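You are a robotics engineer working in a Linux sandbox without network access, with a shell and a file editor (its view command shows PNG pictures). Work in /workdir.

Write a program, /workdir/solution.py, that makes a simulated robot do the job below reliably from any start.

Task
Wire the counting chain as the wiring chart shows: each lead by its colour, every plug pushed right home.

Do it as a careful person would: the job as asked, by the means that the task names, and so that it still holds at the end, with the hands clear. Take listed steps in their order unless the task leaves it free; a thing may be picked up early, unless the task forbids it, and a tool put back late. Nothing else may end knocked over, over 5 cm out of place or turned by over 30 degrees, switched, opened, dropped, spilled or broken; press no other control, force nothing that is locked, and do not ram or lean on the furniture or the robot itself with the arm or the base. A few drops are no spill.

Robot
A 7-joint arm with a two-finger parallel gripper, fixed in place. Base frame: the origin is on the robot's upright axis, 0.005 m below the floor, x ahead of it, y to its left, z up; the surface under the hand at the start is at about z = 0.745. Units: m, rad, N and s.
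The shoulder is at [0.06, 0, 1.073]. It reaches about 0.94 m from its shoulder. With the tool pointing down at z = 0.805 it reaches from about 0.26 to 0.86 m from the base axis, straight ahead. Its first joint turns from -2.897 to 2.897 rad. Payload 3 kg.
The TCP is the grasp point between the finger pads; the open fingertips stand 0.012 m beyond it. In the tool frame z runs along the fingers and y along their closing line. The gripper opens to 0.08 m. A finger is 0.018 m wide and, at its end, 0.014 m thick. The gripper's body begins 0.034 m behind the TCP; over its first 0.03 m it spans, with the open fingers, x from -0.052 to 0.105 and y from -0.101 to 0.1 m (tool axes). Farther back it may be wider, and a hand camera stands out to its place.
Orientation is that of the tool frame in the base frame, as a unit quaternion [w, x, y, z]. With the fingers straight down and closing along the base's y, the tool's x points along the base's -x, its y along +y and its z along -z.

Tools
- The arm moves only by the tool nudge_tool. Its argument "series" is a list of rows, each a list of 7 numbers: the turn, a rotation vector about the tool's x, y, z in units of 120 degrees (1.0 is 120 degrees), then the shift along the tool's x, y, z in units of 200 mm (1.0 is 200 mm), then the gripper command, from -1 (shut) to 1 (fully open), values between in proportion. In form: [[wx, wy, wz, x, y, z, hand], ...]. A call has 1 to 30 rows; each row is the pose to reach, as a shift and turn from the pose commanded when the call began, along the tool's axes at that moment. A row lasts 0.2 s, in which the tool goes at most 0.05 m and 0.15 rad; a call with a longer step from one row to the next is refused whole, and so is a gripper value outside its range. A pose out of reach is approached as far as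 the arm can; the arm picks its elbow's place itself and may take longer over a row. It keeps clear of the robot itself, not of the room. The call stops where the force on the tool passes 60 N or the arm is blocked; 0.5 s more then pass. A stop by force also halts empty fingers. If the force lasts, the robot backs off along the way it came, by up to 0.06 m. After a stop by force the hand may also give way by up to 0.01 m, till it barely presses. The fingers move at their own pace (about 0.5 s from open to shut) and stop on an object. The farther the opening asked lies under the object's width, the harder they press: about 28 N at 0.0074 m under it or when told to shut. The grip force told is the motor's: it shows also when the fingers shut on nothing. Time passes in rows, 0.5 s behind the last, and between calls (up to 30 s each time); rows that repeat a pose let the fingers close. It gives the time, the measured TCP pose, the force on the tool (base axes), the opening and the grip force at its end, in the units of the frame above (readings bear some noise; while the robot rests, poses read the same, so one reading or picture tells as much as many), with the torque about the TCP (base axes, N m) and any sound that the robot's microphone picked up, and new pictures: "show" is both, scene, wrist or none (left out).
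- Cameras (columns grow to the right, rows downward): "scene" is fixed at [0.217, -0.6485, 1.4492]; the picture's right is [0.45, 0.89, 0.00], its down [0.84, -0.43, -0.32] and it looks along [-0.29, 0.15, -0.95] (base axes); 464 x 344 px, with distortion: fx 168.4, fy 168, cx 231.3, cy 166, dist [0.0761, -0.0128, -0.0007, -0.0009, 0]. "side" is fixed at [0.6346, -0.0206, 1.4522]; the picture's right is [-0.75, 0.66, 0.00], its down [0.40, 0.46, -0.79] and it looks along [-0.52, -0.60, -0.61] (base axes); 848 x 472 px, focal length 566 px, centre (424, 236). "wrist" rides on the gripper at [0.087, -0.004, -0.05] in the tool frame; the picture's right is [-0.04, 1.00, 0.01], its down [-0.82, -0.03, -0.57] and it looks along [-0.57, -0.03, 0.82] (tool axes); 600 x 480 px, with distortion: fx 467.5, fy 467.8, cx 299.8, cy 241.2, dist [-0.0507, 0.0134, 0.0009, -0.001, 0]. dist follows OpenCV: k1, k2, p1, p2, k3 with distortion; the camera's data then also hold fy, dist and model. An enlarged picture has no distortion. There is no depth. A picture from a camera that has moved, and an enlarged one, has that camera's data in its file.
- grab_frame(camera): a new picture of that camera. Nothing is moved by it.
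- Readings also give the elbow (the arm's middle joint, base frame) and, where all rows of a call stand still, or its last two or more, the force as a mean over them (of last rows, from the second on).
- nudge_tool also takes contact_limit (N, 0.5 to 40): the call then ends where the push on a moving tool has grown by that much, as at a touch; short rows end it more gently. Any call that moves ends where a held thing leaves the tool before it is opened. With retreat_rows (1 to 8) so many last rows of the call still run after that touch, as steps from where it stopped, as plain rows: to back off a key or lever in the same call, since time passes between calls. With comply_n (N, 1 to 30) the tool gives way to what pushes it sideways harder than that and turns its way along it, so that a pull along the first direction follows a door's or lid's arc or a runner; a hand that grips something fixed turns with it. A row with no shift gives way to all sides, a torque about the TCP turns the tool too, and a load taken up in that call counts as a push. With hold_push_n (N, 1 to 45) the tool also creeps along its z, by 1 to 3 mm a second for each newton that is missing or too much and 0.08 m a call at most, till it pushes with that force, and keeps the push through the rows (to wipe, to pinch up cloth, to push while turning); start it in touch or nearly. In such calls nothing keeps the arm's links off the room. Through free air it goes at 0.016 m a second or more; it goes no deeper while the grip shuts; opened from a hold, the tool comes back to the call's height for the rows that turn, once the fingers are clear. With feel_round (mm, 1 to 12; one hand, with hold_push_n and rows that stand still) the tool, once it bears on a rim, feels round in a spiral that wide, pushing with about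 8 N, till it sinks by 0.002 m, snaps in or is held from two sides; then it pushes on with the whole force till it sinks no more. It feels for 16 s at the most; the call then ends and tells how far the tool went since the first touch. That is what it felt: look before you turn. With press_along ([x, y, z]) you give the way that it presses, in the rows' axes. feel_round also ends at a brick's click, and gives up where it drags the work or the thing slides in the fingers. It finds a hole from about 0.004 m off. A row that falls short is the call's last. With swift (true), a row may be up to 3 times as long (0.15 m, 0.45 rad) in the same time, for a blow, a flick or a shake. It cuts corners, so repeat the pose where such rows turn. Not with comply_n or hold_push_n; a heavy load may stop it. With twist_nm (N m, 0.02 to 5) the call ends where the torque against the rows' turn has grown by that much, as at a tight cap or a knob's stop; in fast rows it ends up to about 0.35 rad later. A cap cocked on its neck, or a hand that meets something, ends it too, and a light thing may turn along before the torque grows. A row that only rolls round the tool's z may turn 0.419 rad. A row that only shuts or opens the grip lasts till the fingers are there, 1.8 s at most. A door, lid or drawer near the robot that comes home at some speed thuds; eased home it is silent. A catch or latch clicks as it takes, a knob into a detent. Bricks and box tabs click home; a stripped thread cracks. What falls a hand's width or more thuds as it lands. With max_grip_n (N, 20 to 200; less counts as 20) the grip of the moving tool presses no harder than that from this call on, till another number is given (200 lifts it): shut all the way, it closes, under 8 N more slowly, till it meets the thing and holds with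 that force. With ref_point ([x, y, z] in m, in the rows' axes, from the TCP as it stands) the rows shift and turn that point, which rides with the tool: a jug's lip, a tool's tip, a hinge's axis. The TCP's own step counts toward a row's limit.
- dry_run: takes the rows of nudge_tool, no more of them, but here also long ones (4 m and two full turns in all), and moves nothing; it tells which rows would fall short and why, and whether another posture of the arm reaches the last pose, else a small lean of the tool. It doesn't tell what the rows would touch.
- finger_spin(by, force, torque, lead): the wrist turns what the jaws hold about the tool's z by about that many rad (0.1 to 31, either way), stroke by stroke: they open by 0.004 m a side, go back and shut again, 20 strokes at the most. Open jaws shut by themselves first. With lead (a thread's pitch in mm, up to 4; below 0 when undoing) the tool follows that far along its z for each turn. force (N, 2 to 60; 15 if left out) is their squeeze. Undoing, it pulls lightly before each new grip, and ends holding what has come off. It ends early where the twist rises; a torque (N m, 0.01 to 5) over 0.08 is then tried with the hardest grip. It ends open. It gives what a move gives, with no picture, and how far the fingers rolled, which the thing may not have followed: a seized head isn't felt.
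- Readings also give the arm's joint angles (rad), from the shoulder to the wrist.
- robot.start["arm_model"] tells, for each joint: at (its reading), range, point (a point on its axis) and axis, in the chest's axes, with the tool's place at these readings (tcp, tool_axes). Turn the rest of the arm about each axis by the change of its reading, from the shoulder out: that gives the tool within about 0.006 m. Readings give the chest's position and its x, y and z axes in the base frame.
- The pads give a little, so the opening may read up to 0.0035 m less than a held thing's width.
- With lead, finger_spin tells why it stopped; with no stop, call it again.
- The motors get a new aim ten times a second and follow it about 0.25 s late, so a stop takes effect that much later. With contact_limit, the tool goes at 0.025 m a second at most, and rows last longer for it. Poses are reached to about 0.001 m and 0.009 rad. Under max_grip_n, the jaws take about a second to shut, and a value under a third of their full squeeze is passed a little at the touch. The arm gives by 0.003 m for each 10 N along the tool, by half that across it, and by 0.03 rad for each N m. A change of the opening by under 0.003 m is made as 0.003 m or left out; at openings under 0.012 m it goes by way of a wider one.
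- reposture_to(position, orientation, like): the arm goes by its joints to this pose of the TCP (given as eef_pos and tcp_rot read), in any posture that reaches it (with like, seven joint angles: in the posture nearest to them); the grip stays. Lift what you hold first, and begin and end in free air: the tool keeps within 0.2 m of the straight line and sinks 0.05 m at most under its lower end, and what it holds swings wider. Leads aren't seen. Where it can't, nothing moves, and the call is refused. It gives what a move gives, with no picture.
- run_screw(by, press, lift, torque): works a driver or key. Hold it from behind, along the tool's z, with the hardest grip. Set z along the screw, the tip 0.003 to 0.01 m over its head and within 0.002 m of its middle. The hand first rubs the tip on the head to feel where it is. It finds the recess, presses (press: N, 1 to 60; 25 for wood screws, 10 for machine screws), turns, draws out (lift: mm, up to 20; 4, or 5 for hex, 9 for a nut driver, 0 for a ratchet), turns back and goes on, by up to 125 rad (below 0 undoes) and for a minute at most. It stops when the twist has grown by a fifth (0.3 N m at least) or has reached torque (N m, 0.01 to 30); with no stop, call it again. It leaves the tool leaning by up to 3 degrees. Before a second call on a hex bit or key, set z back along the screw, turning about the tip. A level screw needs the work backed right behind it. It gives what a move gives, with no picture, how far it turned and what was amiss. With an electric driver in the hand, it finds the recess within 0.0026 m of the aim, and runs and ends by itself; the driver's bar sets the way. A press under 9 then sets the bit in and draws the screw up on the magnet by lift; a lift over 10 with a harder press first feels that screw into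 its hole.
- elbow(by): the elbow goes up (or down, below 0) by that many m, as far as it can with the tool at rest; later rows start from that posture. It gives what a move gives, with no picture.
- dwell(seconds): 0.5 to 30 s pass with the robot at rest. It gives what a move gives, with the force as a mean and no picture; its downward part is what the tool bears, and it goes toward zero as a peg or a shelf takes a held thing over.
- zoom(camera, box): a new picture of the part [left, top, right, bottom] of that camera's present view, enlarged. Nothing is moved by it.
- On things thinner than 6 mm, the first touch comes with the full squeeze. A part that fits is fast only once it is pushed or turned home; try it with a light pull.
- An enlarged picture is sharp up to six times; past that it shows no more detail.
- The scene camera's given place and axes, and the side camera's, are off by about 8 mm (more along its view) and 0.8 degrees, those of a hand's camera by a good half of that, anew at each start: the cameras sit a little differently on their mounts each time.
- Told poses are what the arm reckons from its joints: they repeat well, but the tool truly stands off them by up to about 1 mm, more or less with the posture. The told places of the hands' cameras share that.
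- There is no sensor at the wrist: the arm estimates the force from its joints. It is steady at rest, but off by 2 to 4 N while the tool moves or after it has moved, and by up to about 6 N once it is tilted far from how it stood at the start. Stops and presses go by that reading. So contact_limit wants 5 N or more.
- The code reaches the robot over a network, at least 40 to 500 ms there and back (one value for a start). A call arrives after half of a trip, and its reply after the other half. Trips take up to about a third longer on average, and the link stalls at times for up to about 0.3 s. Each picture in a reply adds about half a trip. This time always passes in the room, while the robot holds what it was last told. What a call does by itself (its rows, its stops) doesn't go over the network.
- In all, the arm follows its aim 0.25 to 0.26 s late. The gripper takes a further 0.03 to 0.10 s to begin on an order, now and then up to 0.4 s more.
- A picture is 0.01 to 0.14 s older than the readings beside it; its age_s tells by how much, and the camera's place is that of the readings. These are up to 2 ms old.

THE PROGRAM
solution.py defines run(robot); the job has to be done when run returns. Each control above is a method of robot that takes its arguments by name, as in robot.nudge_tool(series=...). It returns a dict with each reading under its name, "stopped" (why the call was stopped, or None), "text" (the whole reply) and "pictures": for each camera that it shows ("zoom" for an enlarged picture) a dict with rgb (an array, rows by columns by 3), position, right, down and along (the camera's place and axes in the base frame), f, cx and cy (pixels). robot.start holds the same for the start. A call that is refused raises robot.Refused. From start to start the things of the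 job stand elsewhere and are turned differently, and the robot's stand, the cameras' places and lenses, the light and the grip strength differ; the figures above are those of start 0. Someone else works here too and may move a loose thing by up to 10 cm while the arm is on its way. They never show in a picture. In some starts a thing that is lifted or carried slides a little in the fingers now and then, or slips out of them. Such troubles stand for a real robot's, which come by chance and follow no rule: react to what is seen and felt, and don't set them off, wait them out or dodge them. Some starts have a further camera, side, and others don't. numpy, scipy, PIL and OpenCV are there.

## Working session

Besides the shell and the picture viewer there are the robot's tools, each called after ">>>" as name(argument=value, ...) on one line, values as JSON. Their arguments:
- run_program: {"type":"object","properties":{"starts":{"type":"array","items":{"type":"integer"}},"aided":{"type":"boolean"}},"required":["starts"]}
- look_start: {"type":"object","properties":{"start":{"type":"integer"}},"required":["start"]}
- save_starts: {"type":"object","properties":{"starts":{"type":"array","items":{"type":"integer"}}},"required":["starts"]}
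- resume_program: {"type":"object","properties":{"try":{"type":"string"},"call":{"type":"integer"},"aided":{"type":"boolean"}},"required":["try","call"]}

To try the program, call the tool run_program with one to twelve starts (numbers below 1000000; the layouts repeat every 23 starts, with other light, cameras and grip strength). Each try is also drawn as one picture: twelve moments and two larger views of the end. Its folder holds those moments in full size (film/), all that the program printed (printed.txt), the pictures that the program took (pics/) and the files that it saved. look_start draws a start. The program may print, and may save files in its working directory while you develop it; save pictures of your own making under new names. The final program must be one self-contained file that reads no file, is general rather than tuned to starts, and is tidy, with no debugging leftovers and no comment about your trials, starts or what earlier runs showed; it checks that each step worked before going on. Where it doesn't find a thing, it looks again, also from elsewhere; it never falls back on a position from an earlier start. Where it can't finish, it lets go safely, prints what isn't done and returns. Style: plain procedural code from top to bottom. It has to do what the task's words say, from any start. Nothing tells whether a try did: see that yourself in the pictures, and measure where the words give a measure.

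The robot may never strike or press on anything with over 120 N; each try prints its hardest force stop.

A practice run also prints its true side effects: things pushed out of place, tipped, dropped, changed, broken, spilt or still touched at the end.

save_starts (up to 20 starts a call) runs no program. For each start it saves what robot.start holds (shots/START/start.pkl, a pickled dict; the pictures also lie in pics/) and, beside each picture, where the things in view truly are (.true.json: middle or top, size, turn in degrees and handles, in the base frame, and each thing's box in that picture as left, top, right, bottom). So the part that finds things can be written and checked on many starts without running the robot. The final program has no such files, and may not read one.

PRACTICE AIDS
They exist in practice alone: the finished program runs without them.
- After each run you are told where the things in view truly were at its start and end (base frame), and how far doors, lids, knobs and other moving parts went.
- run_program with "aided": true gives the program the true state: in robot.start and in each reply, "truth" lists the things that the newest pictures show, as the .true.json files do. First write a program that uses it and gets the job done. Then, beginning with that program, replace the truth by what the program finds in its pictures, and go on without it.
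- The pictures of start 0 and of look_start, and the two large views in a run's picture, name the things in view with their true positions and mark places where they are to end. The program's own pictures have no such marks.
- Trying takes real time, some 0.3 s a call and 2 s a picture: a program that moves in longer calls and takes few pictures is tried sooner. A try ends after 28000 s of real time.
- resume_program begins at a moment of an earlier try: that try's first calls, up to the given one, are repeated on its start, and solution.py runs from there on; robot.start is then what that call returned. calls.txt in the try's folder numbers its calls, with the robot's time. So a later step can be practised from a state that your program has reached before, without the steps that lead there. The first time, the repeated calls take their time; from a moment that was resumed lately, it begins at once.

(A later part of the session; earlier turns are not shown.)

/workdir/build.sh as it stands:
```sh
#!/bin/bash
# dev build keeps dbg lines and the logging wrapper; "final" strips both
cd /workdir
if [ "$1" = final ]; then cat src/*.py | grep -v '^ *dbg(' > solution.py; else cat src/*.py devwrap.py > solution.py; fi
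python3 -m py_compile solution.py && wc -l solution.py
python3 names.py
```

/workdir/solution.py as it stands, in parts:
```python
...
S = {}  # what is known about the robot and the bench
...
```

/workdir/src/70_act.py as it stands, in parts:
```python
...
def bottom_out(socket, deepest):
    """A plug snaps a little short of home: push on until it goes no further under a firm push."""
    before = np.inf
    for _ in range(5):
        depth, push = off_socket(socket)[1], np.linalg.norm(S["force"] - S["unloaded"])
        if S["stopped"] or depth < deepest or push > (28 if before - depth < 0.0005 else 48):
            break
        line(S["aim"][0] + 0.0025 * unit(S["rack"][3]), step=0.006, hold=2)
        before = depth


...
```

```bash
cd /workdir && cp final_1c1f.bak solution.py && md5sum solution.py && cat runs/035_start4016/dev.txt | cut -c1-220 | sed -n 26,70p; grep -h -i "snap" runs/032_start3025/dev.txt | head -3 | cut -c1-300; cat f.sh; cat nn.py | head -40
```

```text
1c1ffe4da8a2c59c8d4bb86d9e3b7f7b  solution.py
18 repos travel<look_down_at<seen_short t=986.8 p=[80.9, 25.5, 160.0] F=[-2.9, 0.0, -4.1] w=80.1 dq=0.01 dp=1.5  
19 repos travel<look_down_at<seen_short t=988.5 p=[-113.4, 25.8, 160.5] F=[-0.9, 0.3, -1.1] w=80.1 dq=0.01 dp=1.0  
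20 grab_ look<look_down_at<seen_short  
   # NOTE 2 [-3.4, 2.1]
21 grab_ tr<run<run  
22 repos travel<straddle<run t=992.0 p=[-112.8, 41.6, 159.5] F=[-1.6, -2.5, -2.8] w=80.1 dq=0.01 dp=0.8  
23 repos travel<straddle<run t=993.8 p=[-112.3, 57.5, 160.3] F=[-0.6, -2.6, -0.5] w=80.1 dq=0.01 dp=0.6  
24 nudge line<straddle<run t=995.4 p=[-112.2, 58.4, 81.7] F=[-3.4, -3.8, -0.3] w=27.3  
25 nudge line<haul<straddle t=997.5 p=[-112.0, 58.2, 47.2] F=[-1.2, -2.9, -0.3] w=27.3  
26 nudge line<grip<push_home t=999.3 p=[-111.9, 58.2, 47.2] F=[-1.3, -2.9, -0.3] w=1.4  
27 nudge line<press<<genexpr> t=1000.6 p=[-112.1, 56.9, 48.1] F=[-1.0, 1.7, -1.8] w=1.4  
28 nudge line<press<<genexpr> t=1001.9 p=[-113.1, 55.8, 49.0] F=[-1.5, 6.2, -2.8] w=1.8  
29 nudge line<press<<genexpr> t=1003.3 p=[-112.6, 54.8, 50.2] F=[-3.0, 10.8, -3.9] w=1.4  
30 nudge line<press<<genexpr> t=1004.6 p=[-112.8, 53.3, 50.8] F=[-2.8, 15.0, -4.2] w=1.8  
31 nudge line<press<<genexpr> t=1006.0 p=[-112.9, 52.3, 50.4] F=[-2.9, 22.0, -4.5] w=1.8  
32 nudge line<press<<genexpr> t=1007.3 p=[-112.8, 52.1, 50.5] F=[-2.6, 26.3, -5.2] w=1.8  
   # NOTE 30 8 [-0.8, 52.1, -2.7]
33 nudge line<press<<genexpr> t=1008.6 p=[-112.8, 52.0, 50.7] F=[-2.5, 29.6, -6.2] w=1.8  
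34 nudge line<press<<genexpr> t=1009.9 p=[-112.7, 51.9, 50.8] F=[-2.6, 32.5, -7.2] w=1.8  
   # NOTE 36 8 [-0.7, 51.9, -2.4]
35 nudge line<press<<genexpr> t=1011.3 p=[-112.9, 51.6, 50.0] F=[-3.2, 33.5, -4.8] w=1.8  
36 nudge line<press<<genexpr> t=1012.6 p=[-112.6, 51.1, 49.0] F=[-4.0, 31.7, -3.1] w=1.8  
37 nudge line<press<<genexpr> t=1013.9 p=[-112.6, 50.4, 47.2] F=[-2.8, 30.3, -2.0] w=1.8  
38 nudge line<press<<genexpr> t=1015.2 p=[-113.4, 50.0, 44.9] F=[-4.7, 31.3, -1.8] w=1.8  
39 nudge line<press<<genexpr> t=1016.5 p=[-113.6, 48.8, 43.0] F=[-5.0, 32.4, -1.3] w=1.4  
40 nudge line<press<<genexpr> t=1017.8 p=[-113.6, 48.6, 42.9] F=[-6.5, 29.5, -6.0] w=1.4  
41 nudge line<press<<genexpr> t=1019.1 p=[-113.6, 48.5, 43.1] F=[-5.5, 31.5, -7.1] w=1.4  
   # NOTE 36 8 [-1.6, 48.5, -10.1]
42 nudge line<press<<genexpr> t=1020.4 p=[-113.6, 48.3, 42.9] F=[-4.9, 38.3, -7.9] w=1.4  
43 nudge line<press<<genexpr> t=1021.8 p=[-113.3, 47.8, 42.4] F=[-5.9, 43.2, -7.5] w=1.4  
   # NOTE 46 8 [-1.3, 47.8, -10.8]
   # NOTE shoulder 1.4 True
44 nudge line<let_go<push_home t=1023.7 p=[-114.1, 50.7, 41.9] F=[-1.5, 5.1, -0.9] w=1.4  
45 nudge line<grip<let_go t=1026.8 p=[-114.4, 52.8, 41.9] F=[-1.5, -2.6, -0.7] w=26.6  
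46 nudge line<haul<leave_socket t=1028.9 p=[-112.7, 58.1, 71.9] F=[-2.6, -2.2, -2.3] w=26.6  
47 nudge line<haul<rise t=1030.2 p=[-112.8, 58.3, 84.9] F=[-1.6, -3.8, -1.0] w=26.6  
48 nudge line<haul<rise t=1035.2 p=[-113.2, 58.0, 190.2] F=[-0.2, -1.8, -0.4] w=79.8  
49 repos travel<look_down_at<seen_short t=1036.8 p=[-114.0, 41.9, 174.3] F=[-1.7, -2.7, -0.2] w=79.8 dq=0.01 dp=0.9  
50 repos travel<look_down_at<seen_short t=1039.1 p=[-113.8, 25.2, 159.4] F=[-3.1, -0.1, -1.6] w=79.8 dq=0.01 dp=0.7  
51 grab_ look<look_down_at<seen_short  
   # NOTE 2 [-3.6, 1.3]
52 grab_ tr<run<run  
real time 92 cpu 2
65 nudge line<press<insert t=169.2 p=[111.4, 28.1, 54.2] F=[-0.6, 11.5, 2.7] w=12.9  heard: snap
   # snap 19 0.0 [-0.6, 28.0, 1.1]
99 nudge line<press<insert t=247.1 p=[-112.8, 30.3, 52.8] F=[-0.2, 7.5, 1.4] w=13.7  heard: snap
#!/bin/bash
# f.sh run from to : log lines between two calls
awk -v a=$2 -v b=$3 '/^[0-9]/{n=$1} n>=a&&n<=b' runs/$1/dev.txt | sed 's/stops so far.*//; s/(the readings.*//; s/stopped in row [0-9]*: the force on the tool changed.*/TOUCH/; s/nudge line<//; s/repos travel</R /; s/ t=[0-9.]*//; s/, /,/g' | cut -c1-150
import sys,re
# compact anomaly notes
for d in sys.argv[1:]:
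    o=[];n=0
    for l in open(d+'/dev.txt'):
        if l[0].isdigit():
            n=l.split()[0]
            if 'thud' in l:o.append('THUD@'+n)
            if 'stopped' in l and 'as much as was asked' not in l:o.append('STOP@'+n)
            continue
        l=l.strip()
        if l.startswith('# STEP'):w=l.split();o.append('|'+w[2][0]+w[3][0]);continue
        if l.startswith('# snap'):o.append('*');continue
        m=re.match(r'# NOTE (\d) \[[-\d.]+, ([-\d.]+)\]',l)
        if m:o.append(m[2]);continue
        if re.match(r'# NOTE (\d\d|w )',l) or not l.startswith('# NOTE'):continue
        l=l[7:].replace('FAULT ','!').replace('shoulder ','sh').replace(' True','T').replace(' False','F')
        o.append(l.split(' [')[0])
    print(d[-4:],' '.join(o).replace(' *','*'))
```

```bash
cd /workdir && cat > /tmp/bo.py <<'E'
import re,glob,sys
for d in sys.argv[1:]:
    L=open(d+'/dev.txt').read().split('\n')
    print(d)
    for i,l in enumerate(L):
        if 'snap' in l and not l.startswith('   #'):
            s=[];j=i-1
            while j<len(L) and (j<=i or 'bottom_out' in L[j]):
                m=re.search(r'p=\[(.*?)\] F=\[(.*?)\] w=(\S+)',L[j])
                if m:
                    p=list(map(float,m[1].split(',')));F=list(map(float,m[2].split(',')))
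                    s.append(('*' if j==i else '')+'%.1f/%.0f,%.0f'%(p[1],F[1],F[2]))
                j+=1
            print('   ',' '.join(s))
E
python3 /tmp/bo.py runs/032_start*
```

```text
runs/032_start3002
    *29.2/17,0 28.1/21,-0 26.8/24,1 24.7/28,1 22.6/28,2
    29.1/18,-0 *27.0/20,0 26.5/27,2 24.0/29,2 22.0/28,1
    52.7/17,-2 *49.2/17,-2 48.1/20,1 47.1/23,-0 46.2/25,0 44.6/31,0 44.0/34,2
    *27.7/17,-1 26.1/21,1 25.7/26,2 23.2/28,2 22.1/28,2
    29.6/18,0 *27.8/21,1 26.6/25,2 24.3/28,2 22.7/28,2
    *30.0/18,-2 28.6/22,-1 27.4/24,-0 25.8/27,0 23.4/26,-0 21.2/28,-0
    29.3/20,-0 *27.4/21,-0 26.0/25,1 23.8/26,1 21.5/26,2
    *29.4/19,-0 27.7/22,-1 26.7/25,-0 25.2/27,0 22.7/29,-1
runs/032_start3003
    28.8/16,-7 *26.7/17,-4 26.5/23,-4 25.9/29,-2 23.6/29,-1 21.3/30,-2
    *28.5/17,-4 27.2/19,-4 27.1/26,-3 25.7/29,-2 21.6/26,-2
    28.4/22,-1 *27.2/21,-1 27.1/28,1 24.9/31,0 22.7/31,-0
    29.2/17,-2 *27.8/22,-1 27.6/29,0
    28.5/19,-3 *26.3/19,-3 26.3/25,-2 25.2/31,-1 23.0/31,-1 20.0/31,-0
    *28.1/18,-3 26.9/21,-2 26.7/28,-1 25.0/30,-2 22.5/29,-2
    *29.2/16,-3 28.6/22,-2 27.6/28,-0 25.7/29,0 23.3/30,-1 20.6/30,-1
    30.0/18,-4 *28.1/21,-2 27.9/29,-0
runs/032_start3025
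    30.0/9,2 *28.1/12,3 28.0/20,4 28.0/26,6
    33.2/7,2 *30.3/8,1 29.0/9,1 29.0/17,2 29.0/26,4 29.0/33,5
    29.4/5,2 *27.8/8,2 27.7/14,3 27.7/23,4 27.7/29,5
    31.2/8,2 *28.3/8,2 28.0/14,3 28.0/22,5 28.0/31,7
    29.3/6,1 *27.6/8,1 27.6/17,3 27.6/24,4 27.5/34,6
    32.9/4,1 *29.2/5,0 28.4/8,1 28.4/18,3 28.3/24,4 28.3/32,6
    29.7/7,2 *27.8/9,3 27.7/18,4 27.7/24,6 27.7/32,6
    30.8/8,3 *27.8/8,2 27.7/16,4 27.7/22,5 27.7/32,8
runs/032_start3026
    50.6/29,-3 *48.5/28,-2 46.9/29,-1 45.9/32,-1 45.1/36,-1 44.3/42,0 44.1/46,0
    *27.1/34,-0 27.1/38,1
    *28.8/24,-6 28.6/28,-4
    *29.2/31,-4 28.4/34,-2 28.3/42,0
    48.9/31,-2 *47.1/29,-2 46.1/34,-0 45.2/36,-2 44.4/42,-0 44.2/48,-0
    28.1/28,-4 *26.7/27,-4 26.7/35,-3
    *29.7/34,-1 29.6/41,1
    31.1/22,3 *29.3/18,0 29.2/24,2 27.9/29,3 27.9/35,4
runs/032_start3027
    29.3/16,-1 *27.4/16,0 26.3/20,1 26.3/29,3
    29.5/12,-1 *27.1/15,-0 27.1/24,2 27.0/30,2
    30.3/14,1 *29.0/14,-0 28.2/20,0 28.2/28,2 27.5/31,2 27.4/38,4
    *28.5/16,-1 27.9/21,-0 27.8/29,2 27.6/34,3
    29.8/15,-1 *27.5/15,-1 27.1/22,1 27.0/28,3 26.9/34,4
    *27.6/17,0 26.2/19,1 26.1/25,2 26.0/34,4
    31.9/13,0 *29.1/14,-0 27.6/17,0 27.6/25,2 27.5/31,3
    30.4/15,1 *28.4/15,0 27.7/20,-1 27.6/27,1 27.5/33,3
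runs/032_start3028
    29.3/15,-2 *27.4/16,-1 27.3/21,1 24.1/21,1 22.8/24,2
    29.6/15,-1 *28.7/15,0 27.2/19,1 26.6/24,0 22.6/21,-0
    29.1/15,0 *27.1/17,0 26.9/23,2 24.2/22,-0 22.5/24,-1
    *28.9/15,-1 28.1/21,0 26.9/23,1 23.5/20,-0 22.5/24,2
    28.6/13,-3 *26.7/16,-1 26.0/22,-1 23.2/21,-2 21.4/23,-1
    30.1/15,0 *28.1/16,-2 26.3/20,-1 25.2/24,1 22.5/23,0
    *27.2/16,-1 27.2/23,0 25.0/25,-0 22.2/23,0
    29.4/13,-1 *26.5/14,0 26.5/21,2 24.5/24,0 22.4/24,-0
runs/032_start3029
    *29.8/22,2 28.9/25,3 28.3/32,4 27.4/36,4 26.0/40,5 24.3/42,6
    30.8/28,2 *26.9/23,-1 26.8/29,0
    28.4/23,3 *26.5/25,3 26.3/33,5
    28.4/26,1 *26.8/26,0 26.7/33,1
    28.2/18,1 *26.6/23,1 26.7/30,3
    *27.9/24,3 26.8/25,2 26.6/34,6
    *28.9/24,3 27.5/26,3 27.3/34,4
    *27.6/23,1 26.7/26,1 26.6/33,3
runs/032_start3030
    29.4/17,0 *27.0/19,0 27.1/28,2 27.1/35,4
    31.4/11,1 *28.3/12,1 26.9/12,2 26.9/20,3 26.9/30,5
    48.7/35,3 *46.0/27,-2 45.0/30,-1 43.7/35,-2 43.4/42,-1
    28.7/9,1 *27.2/16,2 27.2/22,3 27.2/32,5
    30.8/10,2 *27.5/11,1 26.5/13,2 26.5/22,3 26.5/30,5
    28.5/12,1 *26.6/14,2 26.6/21,3 26.6/31,5
    *28.0/19,0 28.0/28,2 28.0/34,3
    31.3/10,2 *28.0/12,2 28.0/18,4 27.9/25,5 27.9/34,7
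runs/032_start3031
    29.3/18,2 *26.9/20,1 26.9/26,3 26.9/34,4
    *29.2/18,1 28.1/21,1 28.1/28,3 28.1/35,4
    29.8/18,2 *27.9/21,3 27.8/27,5 27.8/35,6
    *29.2/20,4 27.8/22,4 27.8/30,4
    29.8/20,2 *27.9/21,3 27.9/26,4 27.8/34,6
    29.2/21,4 *27.5/22,3 27.5/29,4 27.4/38,6
    *28.7/27,5 27.9/31,5 27.9/39,9
    *27.4/30,4 27.3/34,6
runs/032_start3032
    28.8/18,2 *27.2/19,2 27.2/28,4
    *27.8/16,3 26.9/20,3 26.8/27,4 26.8/34,6
    30.2/15,2 *28.8/15,2 27.2/16,4 27.2/25,6 27.1/31,7
    29.8/25,3 *27.5/25,2 27.5/32,2
    29.3/18,3 *27.4/20,3 27.3/25,4 27.3/35,6
    *28.8/17,0 27.4/21,2 27.4/28,2 27.3/36,4
    *28.8/16,2 27.5/18,-0 27.5/28,2
    *27.9/25,4 27.8/33,6
runs/032_start3033
    29.3/21,-4 *28.0/17,-3 28.0/25,-1 26.7/27,-1 26.7/34,1
    *27.3/20,1 27.1/23,2 26.9/33,4
    31.1/16,1 *29.0/17,1 27.6/19,2 27.6/27,3
    *26.7/15,-3 26.6/24,-1 26.5/30,1
    *29.3/15,2 27.9/19,3 27.9/25,4 27.8/32,4
    30.0/20,1 *27.5/17,0 27.5/24,1 27.4/32,3
    31.1/21,-7 *26.9/14,-6 26.4/17,-5 26.3/25,-3 26.3/31,-2
    30.6/16,3 *27.6/18,2 27.3/21,3 27.3/30,5
runs/032_start3034
    29.7/12,1 *27.9/13,-2 27.4/19,0 27.4/27,2 27.2/35,4
    29.6/20,0 *27.5/20,0 26.8/22,1 26.8/31,3
    29.4/13,0 *28.2/13,-2 27.8/19,1 27.7/27,4 27.7/37,6
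    31.6/12,0 *28.7/12,-2 27.2/15,-0 27.2/23,1 27.2/30,3
    *28.8/16,-2 27.6/21,-1 27.6/28,0 27.5/37,2
    31.2/12,2 *28.5/13,1 27.4/15,1 27.4/25,3 27.3/32,4
    30.2/14,-1 *28.3/13,-2 27.8/18,-2 27.8/26,-0 27.7/35,2
    29.7/18,-1 *27.9/21,0 27.9/29,2
```

```bash
cd /workdir && md5sum solution.py && cat > /tmp/bo2.py <<'E'
import re,glob,sys,os
n=0
for d in sys.argv[1:]:
    if not os.path.exists(d+'/dev.txt'):continue
    L=open(d+'/dev.txt').read().split('\n')
    def pf(l):
        m=re.search(r'p=\[(.*?)\] F=\[(.*?)\] w=(\S+)',l)
        return m and (float(m[1].split(',')[1]),float(m[2].split(',')[1]))
    for i,l in enumerate(L):
        if 'heard: snap' in l:
            pre=[pf(x) for x in L[max(0,i-4):i] if 'press' in x and pf(x)]
            post=[pf(l)];j=i+1
            while 'bottom_out' in L[j]:post.append(pf(L[j]));j+=1
            n+=1
            peak=max(f for _,f in pre+post[:1])
            if post[-1][1]<peak+6 and post[-1][0]>23: print(d[5:],pre,'*',post)
print(n,'snaps')
E
python3 /tmp/bo2.py runs/03[012]_start*
```

```text
1c1ffe4da8a2c59c8d4bb86d9e3b7f7b  solution.py
030_start2305 [(28.7, 23.6), (28.7, 25.5), (28.7, 20.7), (28.7, 22.0)] * [(26.0, 18.8), (24.8, 19.6), (24.7, 28.7)]
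030_start2305 [(31.2, 17.1), (28.6, 21.0), (28.1, 22.5)] * [(26.0, 22.2), (25.7, 26.2)]
030_start2305 [(32.0, 18.7), (31.9, 27.3)] * [(29.6, 25.6), (29.5, 31.3)]
030_start2323 [(37.2, 2.9), (35.1, 4.2), (33.4, 7.9), (30.5, 11.1)] * [(28.6, 12.6), (28.5, 18.4)]
030_start2323 [(35.1, 4.3), (33.0, 7.9), (31.6, 12.5), (29.4, 11.5)] * [(27.4, 14.1), (27.1, 19.8)]
030_start3003 [(30.9, 22.0), (30.6, 20.0), (28.0, 17.3)] * [(26.0, 17.9), (25.9, 23.4)]
030_start3003 [(32.2, 15.4), (30.9, 19.7), (29.1, 18.7)] * [(26.9, 17.8), (26.8, 24.9)]
030_start3008 [(52.8, 12.1), (51.7, 16.3), (50.0, 19.5), (47.6, 21.8)] * [(44.8, 23.4), (44.5, 28.0)]
030_start3008 [(29.1, 17.2), (29.1, 20.8), (29.0, 29.9)] * [(26.8, 28.4), (26.8, 32.8)]
030_start3008 [(31.5, 22.4), (31.3, 30.3)] * [(27.1, 27.4), (27.0, 33.0)]
030_start3008 [(30.8, 28.3), (30.7, 33.4)] * [(28.0, 27.5), (27.0, 27.0), (26.9, 36.1)]
030_start3008 [(31.3, 22.6), (31.2, 20.7), (31.1, 31.2)] * [(28.3, 30.6), (27.8, 33.0)]
030_start3010 [(35.9, 4.9), (33.7, 8.1), (32.8, 14.8)] * [(28.6, 10.8), (28.1, 17.9)]
030_start3010 [(37.7, -0.0), (35.5, 3.2), (32.8, 4.6), (31.7, 11.1)] * [(27.5, 6.8), (27.2, 14.3)]
030_start3010 [(33.7, 21.9), (33.3, 24.7)] * [(29.9, 14.5), (29.4, 19.4), (29.3, 26.6)]
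030_start3010 [(32.7, 6.0), (32.0, 10.4), (30.7, 15.8)] * [(26.2, 11.5), (26.2, 19.1)]
030_start3011 [(37.6, -0.2), (34.7, 2.7), (32.2, 3.7), (30.2, 6.2)] * [(27.0, 5.0), (26.7, 11.5)]
030_start3012 [(32.5, 20.8), (31.8, 26.0), (29.8, 27.3)] * [(25.8, 24.7), (25.7, 32.3)]
030_start3012 [(32.6, 22.4), (32.2, 22.0), (31.5, 23.6)] * [(27.3, 20.4), (27.2, 28.1)]
030_start3013 [(30.6, 28.6), (30.5, 38.2)] * [(27.8, 27.9), (26.9, 28.6), (26.9, 38.7)]
030_start3013 [(32.4, 23.3), (32.3, 30.3), (29.5, 31.0)] * [(27.6, 27.1), (27.4, 34.0)]
030_start3013 [(30.6, 31.8), (30.5, 33.4), (27.6, 31.1)] * [(26.3, 26.0), (26.3, 32.2)]
030_start3013 [(31.2, 24.1), (31.2, 31.1), (28.5, 32.4)] * [(26.6, 26.0), (26.6, 34.9)]
030_start3013 [(30.0, 17.6), (29.9, 22.4), (29.9, 30.7)] * [(27.1, 30.5), (27.0, 35.8)]
030_start3013 [(31.7, 12.9), (31.6, 18.0), (28.7, 22.3)] * [(25.8, 19.8), (25.6, 23.9)]
031_start136 [(37.3, 1.1), (35.2, 6.6), (31.9, 5.3), (31.0, 9.0)] * [(27.0, 6.8), (27.0, 12.9)]
031_start136 [(54.1, 36.1), (54.1, 39.8), (54.1, 37.0)] * [(50.9, 29.0), (50.2, 31.7), (49.8, 36.9)]
031_start3015 [(52.9, 29.6), (52.9, 32.8)] * [(51.6, 31.8), (51.9, 36.7)]
031_start3015 [(33.0, 8.4), (32.1, 13.2), (30.8, 16.0)] * [(27.7, 15.6), (27.5, 21.8)]
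031_start3016 [(37.3, 1.8), (34.9, 4.0), (32.9, 7.4), (30.7, 8.7)] * [(28.2, 11.6), (28.2, 17.0)]
031_start3016 [(52.5, 35.1), (52.0, 33.9), (51.9, 35.8), (51.6, 31.7)] * [(48.5, 25.4), (47.9, 31.0), (47.8, 37.3)]
031_start3017 [(32.9, 16.8), (30.5, 20.5), (30.4, 21.7)] * [(27.5, 20.3), (27.5, 27.4)]
031_start3017 [(33.9, 7.9), (32.7, 13.2), (31.6, 18.1)] * [(28.1, 17.1), (27.7, 23.0)]
031_start3018 [(30.7, 25.7), (30.8, 22.9)] * [(26.7, 20.0), (26.6, 26.0)]
031_start3019 [(30.7, 24.7), (27.7, 25.5)] * [(25.9, 29.6), (25.8, 35.4)]
031_start3019 [(31.5, 21.6), (29.7, 22.9)] * [(28.4, 14.0), (28.3, 22.9)]
031_start3019 [(31.5, 20.3), (29.4, 24.9)] * [(27.0, 21.7), (27.1, 30.0)]
031_start3020 [(33.1, 7.6), (32.5, 13.0), (32.1, 15.5)] * [(27.9, 12.3), (27.4, 18.4)]
031_start3020 [(32.8, 20.1), (32.7, 21.6)] * [(28.8, 18.5), (28.8, 26.0)]
031_start3020 [(31.2, 23.3), (31.0, 23.3)] * [(27.3, 18.7), (27.2, 27.8)]
031_start3020 [(33.0, 13.9), (32.6, 17.7), (29.6, 19.0)] * [(27.9, 20.4), (27.8, 26.0)]
031_start3020 [(32.0, 12.2), (31.1, 15.1), (31.0, 17.4)] * [(27.0, 16.3), (26.6, 22.2)]
031_start3021 [(47.7, 36.4), (47.6, 37.4), (46.4, 31.8)] * [(44.4, 28.0), (44.0, 31.7)]
031_start3021 [(33.7, 9.9), (32.5, 14.0), (31.7, 17.8)] * [(28.2, 17.5), (27.7, 22.8)]
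031_start3021 [(31.8, 12.3), (31.0, 17.1), (29.2, 18.9)] * [(27.4, 21.9), (27.4, 27.8)]
031_start3022 [(34.2, 11.7), (33.1, 18.3), (30.8, 19.3)] * [(28.6, 20.6), (28.4, 25.7)]
031_start3022 [(34.1, 11.3), (32.9, 17.8), (30.3, 19.6)] * [(28.4, 18.3), (28.2, 25.0)]
031_start3023 [(37.2, 3.4), (35.3, 7.4), (33.2, 8.2), (31.7, 12.7)] * [(27.7, 8.9), (27.5, 15.3)]
031_start3023 [(37.1, 3.1), (35.7, 7.0), (33.1, 9.6), (32.2, 13.8)] * [(28.7, 9.8), (27.8, 12.8), (27.8, 19.6)]
031_start3024 [(40.4, 2.2), (36.7, 2.7), (35.1, 5.6), (33.0, 6.5)] * [(29.8, 5.9)]
032_start3026 [(30.9, 37.5), (30.9, 37.7), (30.8, 34.0)] * [(27.1, 33.9), (27.1, 38.1)]
032_start3026 [(32.7, 19.8), (32.5, 21.1), (32.5, 24.2)] * [(28.8, 24.1), (28.6, 28.3)]
032_start3026 [(31.0, 31.9), (31.0, 31.5), (28.1, 28.0)] * [(26.7, 27.3), (26.7, 35.3)]
032_start3026 [(33.6, 34.1), (33.6, 37.1)] * [(29.7, 34.0), (29.6, 41.4)]
032_start3029 [(31.0, 21.1), (30.9, 22.4), (30.8, 27.5)] * [(26.9, 22.6), (26.8, 28.9)]
032_start3030 [(48.5, 36.9), (48.4, 37.5), (48.7, 35.3)] * [(46.0, 27.0), (45.0, 30.5), (43.7, 35.1), (43.4, 41.6)]
032_start3031 [(29.8, 26.0), (29.8, 26.8)] * [(27.4, 29.7), (27.3, 34.5)]
288 snaps
```

```bash
cd /workdir && python3 - <<'E'
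p='src/70_act.py';s=open(p).read()
old='''    """A plug snaps a little short of home: push on until it goes no further under a firm push."""
    before = np.inf
'''
new='''    """A plug snaps a little short of home: push on until it goes no further under a clearly harder push."""
    before, firm = np.inf, np.clip(np.linalg.norm(S["force"] - S["unloaded"]) + 12, 28, 42)
'''
assert s.count(old)==1;s=s.replace(old,new)
old='push > (28 if before - depth < 0.0005 else 48)';assert s.count(old)==1
s=s.replace(old,'push > (firm if before - depth < 0.0005 else 48)')
open(p,'w').write(s)
E
./build.sh final; diff final_1c1f.bak solution.py; md5sum solution.py; awk 'length>120' solution.py | wc -l; grep -c -i -E "truth|open\(|pickle|dbg" solution.py
```

```text
1425 solution.py
unused set()
1170,1171c1170,1171
<     """A plug snaps a little short of home: push on until it goes no further under a firm push."""
<     before = np.inf
---
>     """A plug snaps a little short of home: push on until it goes no further under a clearly harder push."""
>     before, firm = np.inf, np.clip(np.linalg.norm(S["force"] - S["unloaded"]) + 12, 28, 42)
1174c1174
<         if S["stopped"] or depth < deepest or push > (28 if before - depth < 0.0005 else 48):
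---
>         if S["stopped"] or depth < deepest or push > (firm if before - depth < 0.0005 else 48):
4b466b2f4903b5576cacf824ca27fa76  solution.py
0
0
```

>>> run_program(starts=[4016,5001,5002,5003,5004,5005,5006,5007,5008,5009,5010,5011])

```text
start 4016: the program ran to its end; ended at 974 s after 489 calls; force stops 0; side effects: none; picture: runs/036_start4016/film.png
truly, at the start (base frame, m): red lead middle [0.655, 0.156, 0.742]; red plug middle [0.697, 0.371, 0.745], turned -176.0 degrees; red plug middle [0.573, -0.052, 0.745], turned 2.0 degrees; yellow lead middle [0.592, 0.232, 0.74]; yellow plug middle [0.594, 0.432, 0.745], turned -48.0 degrees; yellow plug middle [0.706, 0.05, 0.745], turned -136.0 degrees; blue lead middle [0.369, 0.123, 0.741]; blue plug middle [0.422, 0.326, 0.745], turned -33.0 degrees; blue plug middle [0.451, -0.061, 0.745], turned -113.0 degrees; green lead middle [0.507, 0.218, 0.74]; green plug middle [0.474, 0.436, 0.745], turned -162.0 degrees; green plug middle [0.545, 0.002, 0.745], turned -149.0 degrees; sample vial middle [0.536, -0.507, 0.982], turned -91.0 degrees
truly, at the end (base frame, m): red lead middle [0.605, 0.444, 0.758]; red plug middle [0.72, 0.509, 0.783], turned 63.0 degrees; red plug middle [0.723, 0.412, 0.783], turned 135.0 degrees; yellow lead middle [0.626, 0.222, 0.755]; yellow plug middle [0.73, 0.122, 0.783], turned 83.0 degrees; yellow plug middle [0.724, 0.346, 0.782], turned 135.0 degrees; blue lead middle [0.619, 0.164, 0.758]; blue plug middle [0.726, 0.267, 0.782], turned 15.0 degrees; blue plug middle [0.732, 0.056, 0.782], turned 159.0 degrees; green lead middle [0.628, 0.071, 0.758]; green plug middle [0.728, 0.201, 0.782], turned -88.0 degrees; green plug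 middle [0.734, -0.041, 0.782], turned 148.0 degrees

start 5001: the program ran to its end; ended at 1351 s after 787 calls; force stops 0; side effects: none; picture: runs/036_start5001/film.png
truly, at the start (base frame, m): red lead middle [0.553, 0.108, 0.736]; red plug middle [0.614, 0.32, 0.74], turned -22.0 degrees; red plug middle [0.564, -0.112, 0.74], turned -178.0 degrees; yellow lead middle [0.696, 0.164, 0.736]; yellow plug middle [0.689, 0.384, 0.74], turned 16.0 degrees; yellow plug middle [0.635, -0.05, 0.74], turned 23.0 degrees; blue lead middle [0.417, 0.221, 0.736]; blue plug middle [0.356, 0.431, 0.74], turned -8.0 degrees; blue plug middle [0.44, -0.001, 0.74], turned -154.0 degrees; green lead middle [0.483, 0.226, 0.736]; green plug middle [0.492, 0.445, 0.74], turned -167.0 degrees; green plug middle [0.519, 0.018, 0.74], turned 14.0 degrees
truly, at the end (base frame, m): red lead middle [0.595, 0.415, 0.753]; red plug middle [0.711, 0.465, 0.778], turned -37.0 degrees; red plug middle [0.713, 0.368, 0.778], turned 96.0 degrees; yellow lead middle [0.612, 0.183, 0.751]; yellow plug middle [0.719, 0.078, 0.778], turned -5.0 degrees; yellow plug middle [0.714, 0.302, 0.778], turned -169.0 degrees; blue lead middle [0.611, 0.109, 0.753]; blue plug middle [0.716, 0.223, 0.778], turned 53.0 degrees; blue plug middle [0.72, 0.012, 0.778], turned -164.0 degrees; green lead middle [0.617, 0.03, 0.755]; green plug middle [0.722, -0.085, 0.778], turned 19.0 degrees; green plug middle [0.717, 0.157, 0.778], turned 146.0 degrees

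start 5002: the program ran to its end; ended at 1078 s after 491 calls; force stops 0; side effects: none; picture: runs/036_start5002/film.png
truly, at the start (base frame, m): red lead middle [0.73, -0.054, 0.751]; red plug middle [0.769, 0.161, 0.756], turned 129.0 degrees; red plug middle [0.776, -0.246, 0.756], turned -42.0 degrees; yellow lead middle [0.755, 0.032, 0.754]; yellow plug middle [0.786, 0.234, 0.756], turned 43.0 degrees; yellow plug middle [0.651, -0.165, 0.756], turned 148.0 degrees; blue lead middle [0.572, -0.025, 0.751]; blue plug middle [0.649, 0.176, 0.756], turned 125.0 degrees; blue plug middle [0.579, -0.243, 0.756], turned -12.0 degrees; green lead middle [0.729, 0.211, 0.754]; green plug middle [0.707, 0.428, 0.756], turned -154.0 degrees; green plug middle [0.794, 0.006, 0.756], turned 11.0 degrees
truly, at the end (base frame, m): red lead middle [0.7, 0.308, 0.772]; red plug middle [0.818, 0.253, 0.794], turned 88.0 degrees; red plug middle [0.822, 0.35, 0.794], turned 88.0 degrees; yellow lead middle [0.706, 0.08, 0.768]; yellow plug middle [0.816, 0.187, 0.794], turned -31.0 degrees; yellow plug middle [0.807, -0.037, 0.793], turned -130.0 degrees; blue lead middle [0.7, -0.003, 0.768]; blue plug middle [0.805, -0.102, 0.794], turned 61.0 degrees; blue plug middle [0.813, 0.108, 0.794], turned -110.0 degrees; green lead middle [0.705, -0.081, 0.766]; green plug middle [0.81, 0.042, 0.794], turned -46.0 degrees; green plug middle [0.801, -0.199, 0.794], turned -10.0 degrees

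start 5003: the program ran to its end; ended at 932 s after 524 calls; force stops 0; side effects: none; picture: runs/036_start5003/film.png
truly, at the start (base frame, m): red lead middle [0.661, 0.096, 0.734]; red plug middle [0.623, 0.297, 0.738], turned -141.0 degrees; red plug middle [0.617, -0.119, 0.738], turned -176.0 degrees; yellow lead middle [0.706, 0.252, 0.734]; yellow plug middle [0.632, 0.457, 0.738], turned -130.0 degrees; yellow plug middle [0.764, 0.038, 0.738], turned -152.0 degrees; blue lead middle [0.532, 0.042, 0.735]; blue plug middle [0.54, 0.26, 0.738], turned 164.0 degrees; blue plug middle [0.533, -0.174, 0.738], turned -144.0 degrees; green lead middle [0.538, 0.117, 0.735]; green plug middle [0.577, 0.334, 0.738], turned -145.0 degrees; green plug middle [0.536, -0.098, 0.738], turned 174.0 degrees
truly, at the end (base frame, m): red lead middle [0.67, 0.333, 0.751]; red plug middle [0.789, 0.39, 0.776], turned -51.0 degrees; red plug middle [0.786, 0.293, 0.776], turned -169.0 degrees; yellow lead middle [0.673, 0.113, 0.751]; yellow plug middle [0.776, 0.003, 0.776], turned -35.0 degrees; yellow plug middle [0.784, 0.227, 0.776], turned 91.0 degrees; blue lead middle [0.668, 0.045, 0.75]; blue plug middle [0.781, 0.148, 0.776], turned -39.0 degrees; blue plug middle [0.774, -0.063, 0.776], turned 168.0 degrees; green lead middle [0.67, -0.035, 0.752]; green plug middle [0.771, -0.16, 0.775], turned 7.0 degrees; green plug middle [0.779, 0.082, 0.776], turned 151.0 degrees

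start 5004: the program ran to its end; ended at 1216 s after 688 calls; force stops 0; side effects: none; picture: runs/036_start5004/film.png
truly, at the start (base frame, m): red lead middle [0.644, 0.306, 0.738]; red plug middle [0.585, 0.519, 0.741], turned 39.0 degrees; red plug middle [0.682, 0.093, 0.741], turned -24.0 degrees; yellow lead middle [0.656, 0.239, 0.737]; yellow plug middle [0.665, 0.464, 0.741], turned -11.0 degrees; yellow plug middle [0.647, 0.014, 0.741], turned 87.0 degrees; blue lead middle [0.428, 0.244, 0.737]; blue plug middle [0.484, 0.446, 0.741], turned 116.0 degrees; blue plug middle [0.498, 0.046, 0.741], turned 5.0 degrees; green lead middle [0.552, 0.283, 0.737]; green plug middle [0.623, 0.495, 0.741], turned -120.0 degrees; green plug middle [0.517, 0.061, 0.741], turned -7.0 degrees
truly, at the end (base frame, m): red lead middle [0.623, 0.432, 0.754]; red plug middle [0.735, 0.407, 0.779], turned -39.0 degrees; red plug middle [0.734, 0.504, 0.779], turned -126.0 degrees; yellow lead middle [0.63, 0.222, 0.756]; yellow plug middle [0.737, 0.117, 0.779], turned 90.0 degrees; yellow plug middle [0.736, 0.341, 0.779], turned 91.0 degrees; blue lead middle [0.63, 0.153, 0.756]; blue plug middle [0.736, 0.262, 0.779], turned -20.0 degrees; blue plug middle [0.737, 0.051, 0.779], turned -159.0 degrees; green lead middle [0.635, 0.072, 0.758]; green plug middle [0.738, -0.046, 0.779], turned 91.0 degrees; green plug middle [0.736, 0.196, 0.779], turned 90.0 degrees

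start 5005: the program ran to its end; ended at 1500 s after 825 calls; force stops 0; side effects: none; picture: runs/036_start5005/film.png
truly, at the start (base frame, m): red lead middle [0.655, 0.152, 0.742]; red plug middle [0.698, 0.368, 0.745], turned 178.0 degrees; red plug middle [0.571, -0.057, 0.745], turned -4.0 degrees; yellow lead middle [0.595, 0.228, 0.74]; yellow plug middle [0.594, 0.429, 0.745], turned -46.0 degrees; yellow plug middle [0.713, 0.048, 0.745], turned -132.0 degrees; blue lead middle [0.37, 0.123, 0.741]; blue plug middle [0.423, 0.328, 0.745], turned -32.0 degrees; blue plug middle [0.452, -0.062, 0.745], turned -112.0 degrees; green lead middle [0.509, 0.216, 0.74]; green plug middle [0.474, 0.436, 0.745], turned -170.0 degrees; green plug middle [0.544, -0.004, 0.745], turned 179.0 degrees; sample vial middle [0.536, -0.507, 0.982], turned -91.0 degrees
truly, at the end (base frame, m): red lead middle [0.606, 0.439, 0.763]; red plug middle [0.72, 0.509, 0.783], turned 158.0 degrees; red plug middle [0.722, 0.412, 0.783], turned 15.0 degrees; yellow lead middle [0.623, 0.225, 0.756]; yellow plug middle [0.724, 0.346, 0.782], turned 53.0 degrees; yellow plug middle [0.73, 0.122, 0.782], turned -116.0 degrees; blue lead middle [0.622, 0.159, 0.759]; blue plug middle [0.727, 0.267, 0.783], turned 48.0 degrees; blue plug middle [0.732, 0.056, 0.782], turned 146.0 degrees; green lead middle [0.631, 0.076, 0.757]; green plug middle [0.728, 0.201, 0.783], turned -88.0 degrees; green plug middle [0.734, -0.041, 0.782], turned -127.0 degrees

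start 5006: the program ran to its end; ended at 1058 s after 487 calls; force stops 0; side effects: none; picture: runs/036_start5006/film.png
truly, at the start (base frame, m): red lead middle [0.555, 0.146, 0.735]; red plug middle [0.512, 0.361, 0.738], turned -99.0 degrees; red plug middle [0.603, -0.061, 0.738], turned -17.0 degrees; yellow lead middle [0.668, 0.192, 0.734]; yellow plug middle [0.623, 0.41, 0.738], turned -1.0 degrees; yellow plug middle [0.738, -0.021, 0.738], turned -170.0 degrees; blue lead middle [0.498, 0.286, 0.734]; blue plug middle [0.439, 0.502, 0.738], turned -141.0 degrees; blue plug middle [0.557, 0.069, 0.738], turned -73.0 degrees; green lead middle [0.521, 0.11, 0.735]; green plug middle [0.546, 0.323, 0.738], turned -21.0 degrees; green plug middle [0.508, -0.113, 0.738], turned 177.0 degrees
truly, at the end (base frame, m): red lead middle [0.616, 0.383, 0.75]; red plug middle [0.724, 0.374, 0.776], turned 48.0 degrees; red plug middle [0.72, 0.471, 0.776], turned 153.0 degrees; yellow lead middle [0.625, 0.185, 0.751]; yellow plug middle [0.736, 0.084, 0.775], turned -2.0 degrees; yellow plug middle [0.727, 0.308, 0.776], turned 94.0 degrees; blue lead middle [0.626, 0.112, 0.751]; blue plug middle [0.739, 0.018, 0.776], turned 33.0 degrees; blue plug middle [0.73, 0.229, 0.776], turned 93.0 degrees; green lead middle [0.634, 0.035, 0.751]; green plug middle [0.743, -0.079, 0.776], turned 6.0 degrees; green plug middle [0.733, 0.163, 0.776], turned 137.0 degrees

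start 5007: the program ran to its end; ended at 924 s after 461 calls; force stops 0; side effects: none; picture: runs/036_start5007/film.png
truly, at the start (base frame, m): red lead middle [0.084, -0.573, 0.746]; red plug middle [0.3, -0.546, 0.75], turned -86.0 degrees; red plug middle [-0.138, -0.547, 0.75], turned 77.0 degrees; yellow lead middle [0.248, -0.67, 0.746]; yellow plug middle [0.464, -0.644, 0.75], turned -96.0 degrees; yellow plug middle [0.028, -0.677, 0.75], turned -98.0 degrees; blue lead middle [0.06, -0.474, 0.746]; blue plug middle [0.28, -0.503, 0.75], turned 137.0 degrees; blue plug middle [-0.149, -0.398, 0.75], turned -99.0 degrees; green lead middle [0.069, -0.638, 0.747]; green plug middle [0.29, -0.647, 0.75], turned 139.0 degrees; green plug middle [-0.153, -0.605, 0.75], turned 71.0 degrees
truly, at the end (base frame, m): red lead middle [0.373, -0.611, 0.764]; red plug middle [0.43, -0.731, 0.788], turned 179.0 degrees; red plug middle [0.333, -0.728, 0.788], turned 99.0 degrees; yellow lead middle [0.141, -0.62, 0.762]; yellow plug middle [0.043, -0.72, 0.788], turned 179.0 degrees; yellow plug middle [0.267, -0.726, 0.788], turned 9.0 degrees; blue lead middle [0.079, -0.611, 0.764]; blue plug middle [0.188, -0.724, 0.788], turned -93.0 degrees; blue plug middle [-0.023, -0.718, 0.788], turned 131.0 degrees; green lead middle [0.0, -0.616, 0.763]; green plug middle [-0.12, -0.715, 0.788], turned -13.0 degrees; green plug middle [0.122, -0.722, 0.788], turned 28.0 degrees

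start 5008: the program ran to its end; ended at 838 s after 393 calls; force stops 0; side effects: none; picture: runs/036_start5008/film.png
truly, at the start (base frame, m): red lead middle [0.066, -0.581, 0.748]; red plug middle [0.275, -0.541, 0.751], turned -72.0 degrees; red plug middle [-0.11, -0.708, 0.751], turned -51.0 degrees; yellow lead middle [0.154, -0.575, 0.748]; yellow plug middle [0.372, -0.58, 0.751], turned -173.0 degrees; yellow plug middle [-0.047, -0.628, 0.751], turned 123.0 degrees; blue lead middle [0.077, -0.523, 0.749]; blue plug middle [0.249, -0.485, 0.752], turned -111.0 degrees; blue plug middle [-0.119, -0.543, 0.751], turned 129.0 degrees; green lead middle [0.337, -0.567, 0.748]; green plug middle [0.547, -0.489, 0.751], turned 149.0 degrees; green plug middle [0.135, -0.664, 0.751], turned 127.0 degrees
truly, at the end (base frame, m): red lead middle [0.42, -0.569, 0.764]; red plug middle [0.494, -0.678, 0.789], turned -67.0 degrees; red plug middle [0.397, -0.688, 0.789], turned 72.0 degrees; yellow lead middle [0.204, -0.601, 0.763]; yellow plug middle [0.331, -0.694, 0.789], turned -155.0 degrees; yellow plug middle [0.109, -0.718, 0.789], turned -176.0 degrees; blue lead middle [0.142, -0.605, 0.763]; blue plug middle [0.043, -0.724, 0.789], turned -10.0 degrees; blue plug middle [0.253, -0.703, 0.789], turned 59.0 degrees; green lead middle [0.058, -0.618, 0.766]; green plug middle [0.187, -0.709, 0.788], turned -79.0 degrees; green plug middle [-0.054, -0.734, 0.789], turned 85.0 degrees

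start 5009: the program ran to its end; ended at 1093 s after 450 calls; force stops 0; side effects: none; picture: runs/036_start5009/film.png
truly, at the start (base frame, m): red lead middle [0.24, -0.652, 0.752]; red plug middle [0.45, -0.658, 0.756], turned 134.0 degrees; red plug middle [0.021, -0.633, 0.756], turned 108.0 degrees; yellow lead middle [0.139, -0.553, 0.752]; yellow plug middle [0.341, -0.613, 0.756], turned -142.0 degrees; yellow plug middle [-0.074, -0.582, 0.756], turned -91.0 degrees; blue lead middle [0.083, -0.446, 0.752]; blue plug middle [0.308, -0.461, 0.756], turned 104.0 degrees; blue plug middle [-0.131, -0.409, 0.756], turned -135.0 degrees; green lead middle [0.121, -0.492, 0.752]; green plug middle [0.34, -0.511, 0.756], turned 102.0 degrees; green plug middle [-0.098, -0.484, 0.756], turned 94.0 degrees
truly, at the end (base frame, m): red lead middle [0.394, -0.578, 0.769]; red plug middle [0.449, -0.695, 0.794], turned -4.0 degrees; red plug middle [0.352, -0.693, 0.794], turned 0.0 degrees; yellow lead middle [0.162, -0.587, 0.769]; yellow plug middle [0.286, -0.692, 0.794], turned -166.0 degrees; yellow plug middle [0.062, -0.689, 0.794], turned 9.0 degrees; blue lead middle [0.09, -0.582, 0.768]; blue plug middle [-0.004, -0.688, 0.794], turned -142.0 degrees; blue plug middle [0.207, -0.691, 0.794], turned 58.0 degrees; green lead middle [0.018, -0.584, 0.77]; green plug middle [-0.101, -0.687, 0.794], turned -115.0 degrees; green plug middle [0.141, -0.69, 0.794], turned 112.0 degrees

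start 5010: the program ran to its end; ended at 1006 s after 510 calls; force stops 0; side effects: none; picture: runs/036_start5010/film.png
truly, at the start (base frame, m): red lead middle [0.292, -0.67, 0.753]; red plug middle [0.503, -0.641, 0.757], turned 117.0 degrees; red plug middle [0.075, -0.67, 0.757], turned -98.0 degrees; yellow lead middle [0.124, -0.633, 0.753]; yellow plug middle [0.332, -0.567, 0.757], turned 124.0 degrees; yellow plug middle [-0.071, -0.591, 0.757], turned -153.0 degrees; blue lead middle [0.203, -0.412, 0.753]; blue plug middle [0.399, -0.466, 0.757], turned -155.0 degrees; blue plug middle [-0.01, -0.357, 0.757], turned -139.0 degrees; green lead middle [0.127, -0.534, 0.753]; green plug middle [0.327, -0.515, 0.757], turned 142.0 degrees; green plug middle [-0.044, -0.416, 0.757], turned -159.0 degrees; sample vial middle [-0.569, -0.445, 0.994], turned 107.0 degrees
truly, at the end (base frame, m): red lead middle [0.396, -0.617, 0.77]; red plug middle [0.357, -0.73, 0.795], turned -38.0 degrees; red plug middle [0.454, -0.737, 0.795], turned 82.0 degrees; yellow lead middle [0.183, -0.615, 0.767]; yellow plug middle [0.291, -0.726, 0.795], turned -36.0 degrees; yellow plug middle [0.068, -0.71, 0.794], turned 75.0 degrees; blue lead middle [0.107, -0.603, 0.771]; blue plug middle [0.212, -0.72, 0.795], turned -128.0 degrees; blue plug middle [0.002, -0.706, 0.795], turned 69.0 degrees; green lead middle [0.033, -0.605, 0.769]; green plug middle [0.146, -0.716, 0.795], turned -11.0 degrees; green plug middle [-0.095, -0.699, 0.795], turned 72.0 degrees

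start 5011: the program ran to its end; ended at 1034 s after 482 calls; force stops 0; side effects: none; picture: runs/036_start5011/film.png
truly, at the start (base frame, m): red lead middle [0.615, 0.132, 0.737]; red plug middle [0.586, 0.354, 0.741], turned 29.0 degrees; red plug middle [0.635, -0.091, 0.741], turned -158.0 degrees; yellow lead middle [0.707, 0.2, 0.737]; yellow plug middle [0.628, 0.411, 0.741], turned 19.0 degrees; yellow plug middle [0.787, -0.011, 0.741], turned -44.0 degrees; blue lead middle [0.487, 0.092, 0.737]; blue plug middle [0.535, 0.307, 0.741], turned -57.0 degrees; blue plug middle [0.528, -0.119, 0.741], turned -168.0 degrees; green lead middle [0.743, 0.231, 0.738]; green plug middle [0.689, 0.434, 0.741], turned -96.0 degrees; green plug middle [0.682, 0.023, 0.741], turned -53.0 degrees
truly, at the end (base frame, m): red lead middle [0.628, 0.417, 0.754]; red plug middle [0.748, 0.395, 0.779], turned 70.0 degrees; red plug middle [0.737, 0.491, 0.779], turned 97.0 degrees; yellow lead middle [0.663, 0.199, 0.755]; yellow plug middle [0.781, 0.106, 0.779], turned 75.0 degrees; yellow plug middle [0.755, 0.329, 0.779], turned 97.0 degrees; blue lead middle [0.668, 0.132, 0.755]; blue plug middle [0.788, 0.041, 0.779], turned 38.0 degrees; blue plug middle [0.764, 0.25, 0.779], turned -160.0 degrees; green lead middle [0.682, 0.054, 0.753]; green plug middle [0.8, -0.056, 0.779], turned 39.0 degrees; green plug middle [0.772, 0.185, 0.779], turned -175.0 degrees
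```

```bash
cd /workdir && cat > /tmp/line.py <<'E'
import numpy as np,sys
for l in sys.stdin:
    k,*s=l.split()
    P=np.array(s,float).reshape(8,2); c=P.mean(0)
    u,n=np.linalg.svd(P-c)[2]
    if (P[0]-c)@u>0:u=-u
    if n@c>0:n=-n
    a=(P-c)@u;o=np.argsort(a)
    print(k,''.join('rryybbgg'[i] for i in o),'furthest out mm %.1f'%(((P-c)@n).max()*1e3),np.round(np.diff(a[o])*1e3))
E
python3 /tmp/line.py <<'E'
4016 0.72 0.509 0.723 0.412 0.73 0.122 0.724 0.346 0.726 0.267 0.732 0.056 0.728 0.201 0.734 -0.041
5001 0.711 0.465 0.713 0.368 0.719 0.078 0.714 0.302 0.716 0.223 0.72 0.012 0.722 -0.085 0.717 0.157
5002 0.818 0.253 0.822 0.35 0.816 0.187 0.807 -0.037 0.805 -0.102 0.813 0.108 0.81 0.042 0.801 -0.199
5003 0.789 0.39 0.786 0.293 0.776 0.003 0.784 0.227 0.781 0.148 0.774 -0.063 0.771 -0.16 0.779 0.082
5004 0.735 0.407 0.734 0.504 0.737 0.117 0.736 0.341 0.736 0.262 0.737 0.051 0.738 -0.046 0.736 0.196
5005 0.72 0.509 0.722 0.412 0.724 0.346 0.73 0.122 0.727 0.267 0.732 0.056 0.728 0.201 0.734 -0.041
5006 0.724 0.374 0.72 0.471 0.736 0.084 0.727 0.308 0.739 0.018 0.73 0.229 0.743 -0.079 0.733 0.163
5007 0.43 -0.731 0.333 -0.728 0.043 -0.72 0.267 -0.726 0.188 -0.724 -0.023 -0.718 -0.12 -0.715 0.122 -0.722
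5008 0.494 -0.678 0.397 -0.688 0.331 -0.694 0.109 -0.718 0.043 -0.724 0.253 -0.703 0.187 -0.709 -0.054 -0.734
5009 0.449 -0.695 0.352 -0.693 0.286 -0.692 0.062 -0.689 -0.004 -0.688 0.207 -0.691 -0.101 -0.687 0.141 -0.69
5010 0.357 -0.73 0.454 -0.737 0.291 -0.726 0.068 -0.71 0.212 -0.72 0.002 -0.706 0.146 -0.716 -0.095 -0.699
5011 0.748 0.395 0.737 0.491 0.781 0.106 0.755 0.329 0.788 0.041 0.764 0.25 0.8 -0.056 0.772 0.185
E
cat runs/036_start*/printed.txt | wc -c
```

```text
4016 rrybgybg furthest out mm 0.3 [97. 66. 79. 66. 79. 66. 97.]
5001 rrybgybg furthest out mm 0.2 [97. 66. 79. 66. 79. 66. 97.]
5002 rrybgybg furthest out mm 0.3 [97. 66. 79. 66. 79. 65. 97.]
5003 rrybgybg furthest out mm 0.3 [97. 66. 79. 66. 79. 66. 97.]
5004 rrybgybg furthest out mm 0.3 [97. 66. 79. 66. 79. 66. 97.]
5005 rrybgybg furthest out mm 0.5 [97. 66. 79. 66. 79. 66. 97.]
5006 rrybgybg furthest out mm 0.2 [97. 66. 79. 66. 79. 66. 97.]
5007 rrybgybg furthest out mm 0.2 [97. 66. 79. 66. 79. 66. 97.]
5008 rrybgybg furthest out mm 0.6 [98. 66. 79. 66. 79. 66. 98.]
5009 rrybgybg furthest out mm 0.2 [97. 66. 79. 66. 79. 66. 97.]
5010 rrybgybg furthest out mm 0.3 [97. 66. 79. 66. 78. 66. 97.]
5011 rrybgybg furthest out mm 0.4 [97. 66. 80. 65. 80. 65. 98.]
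0
```

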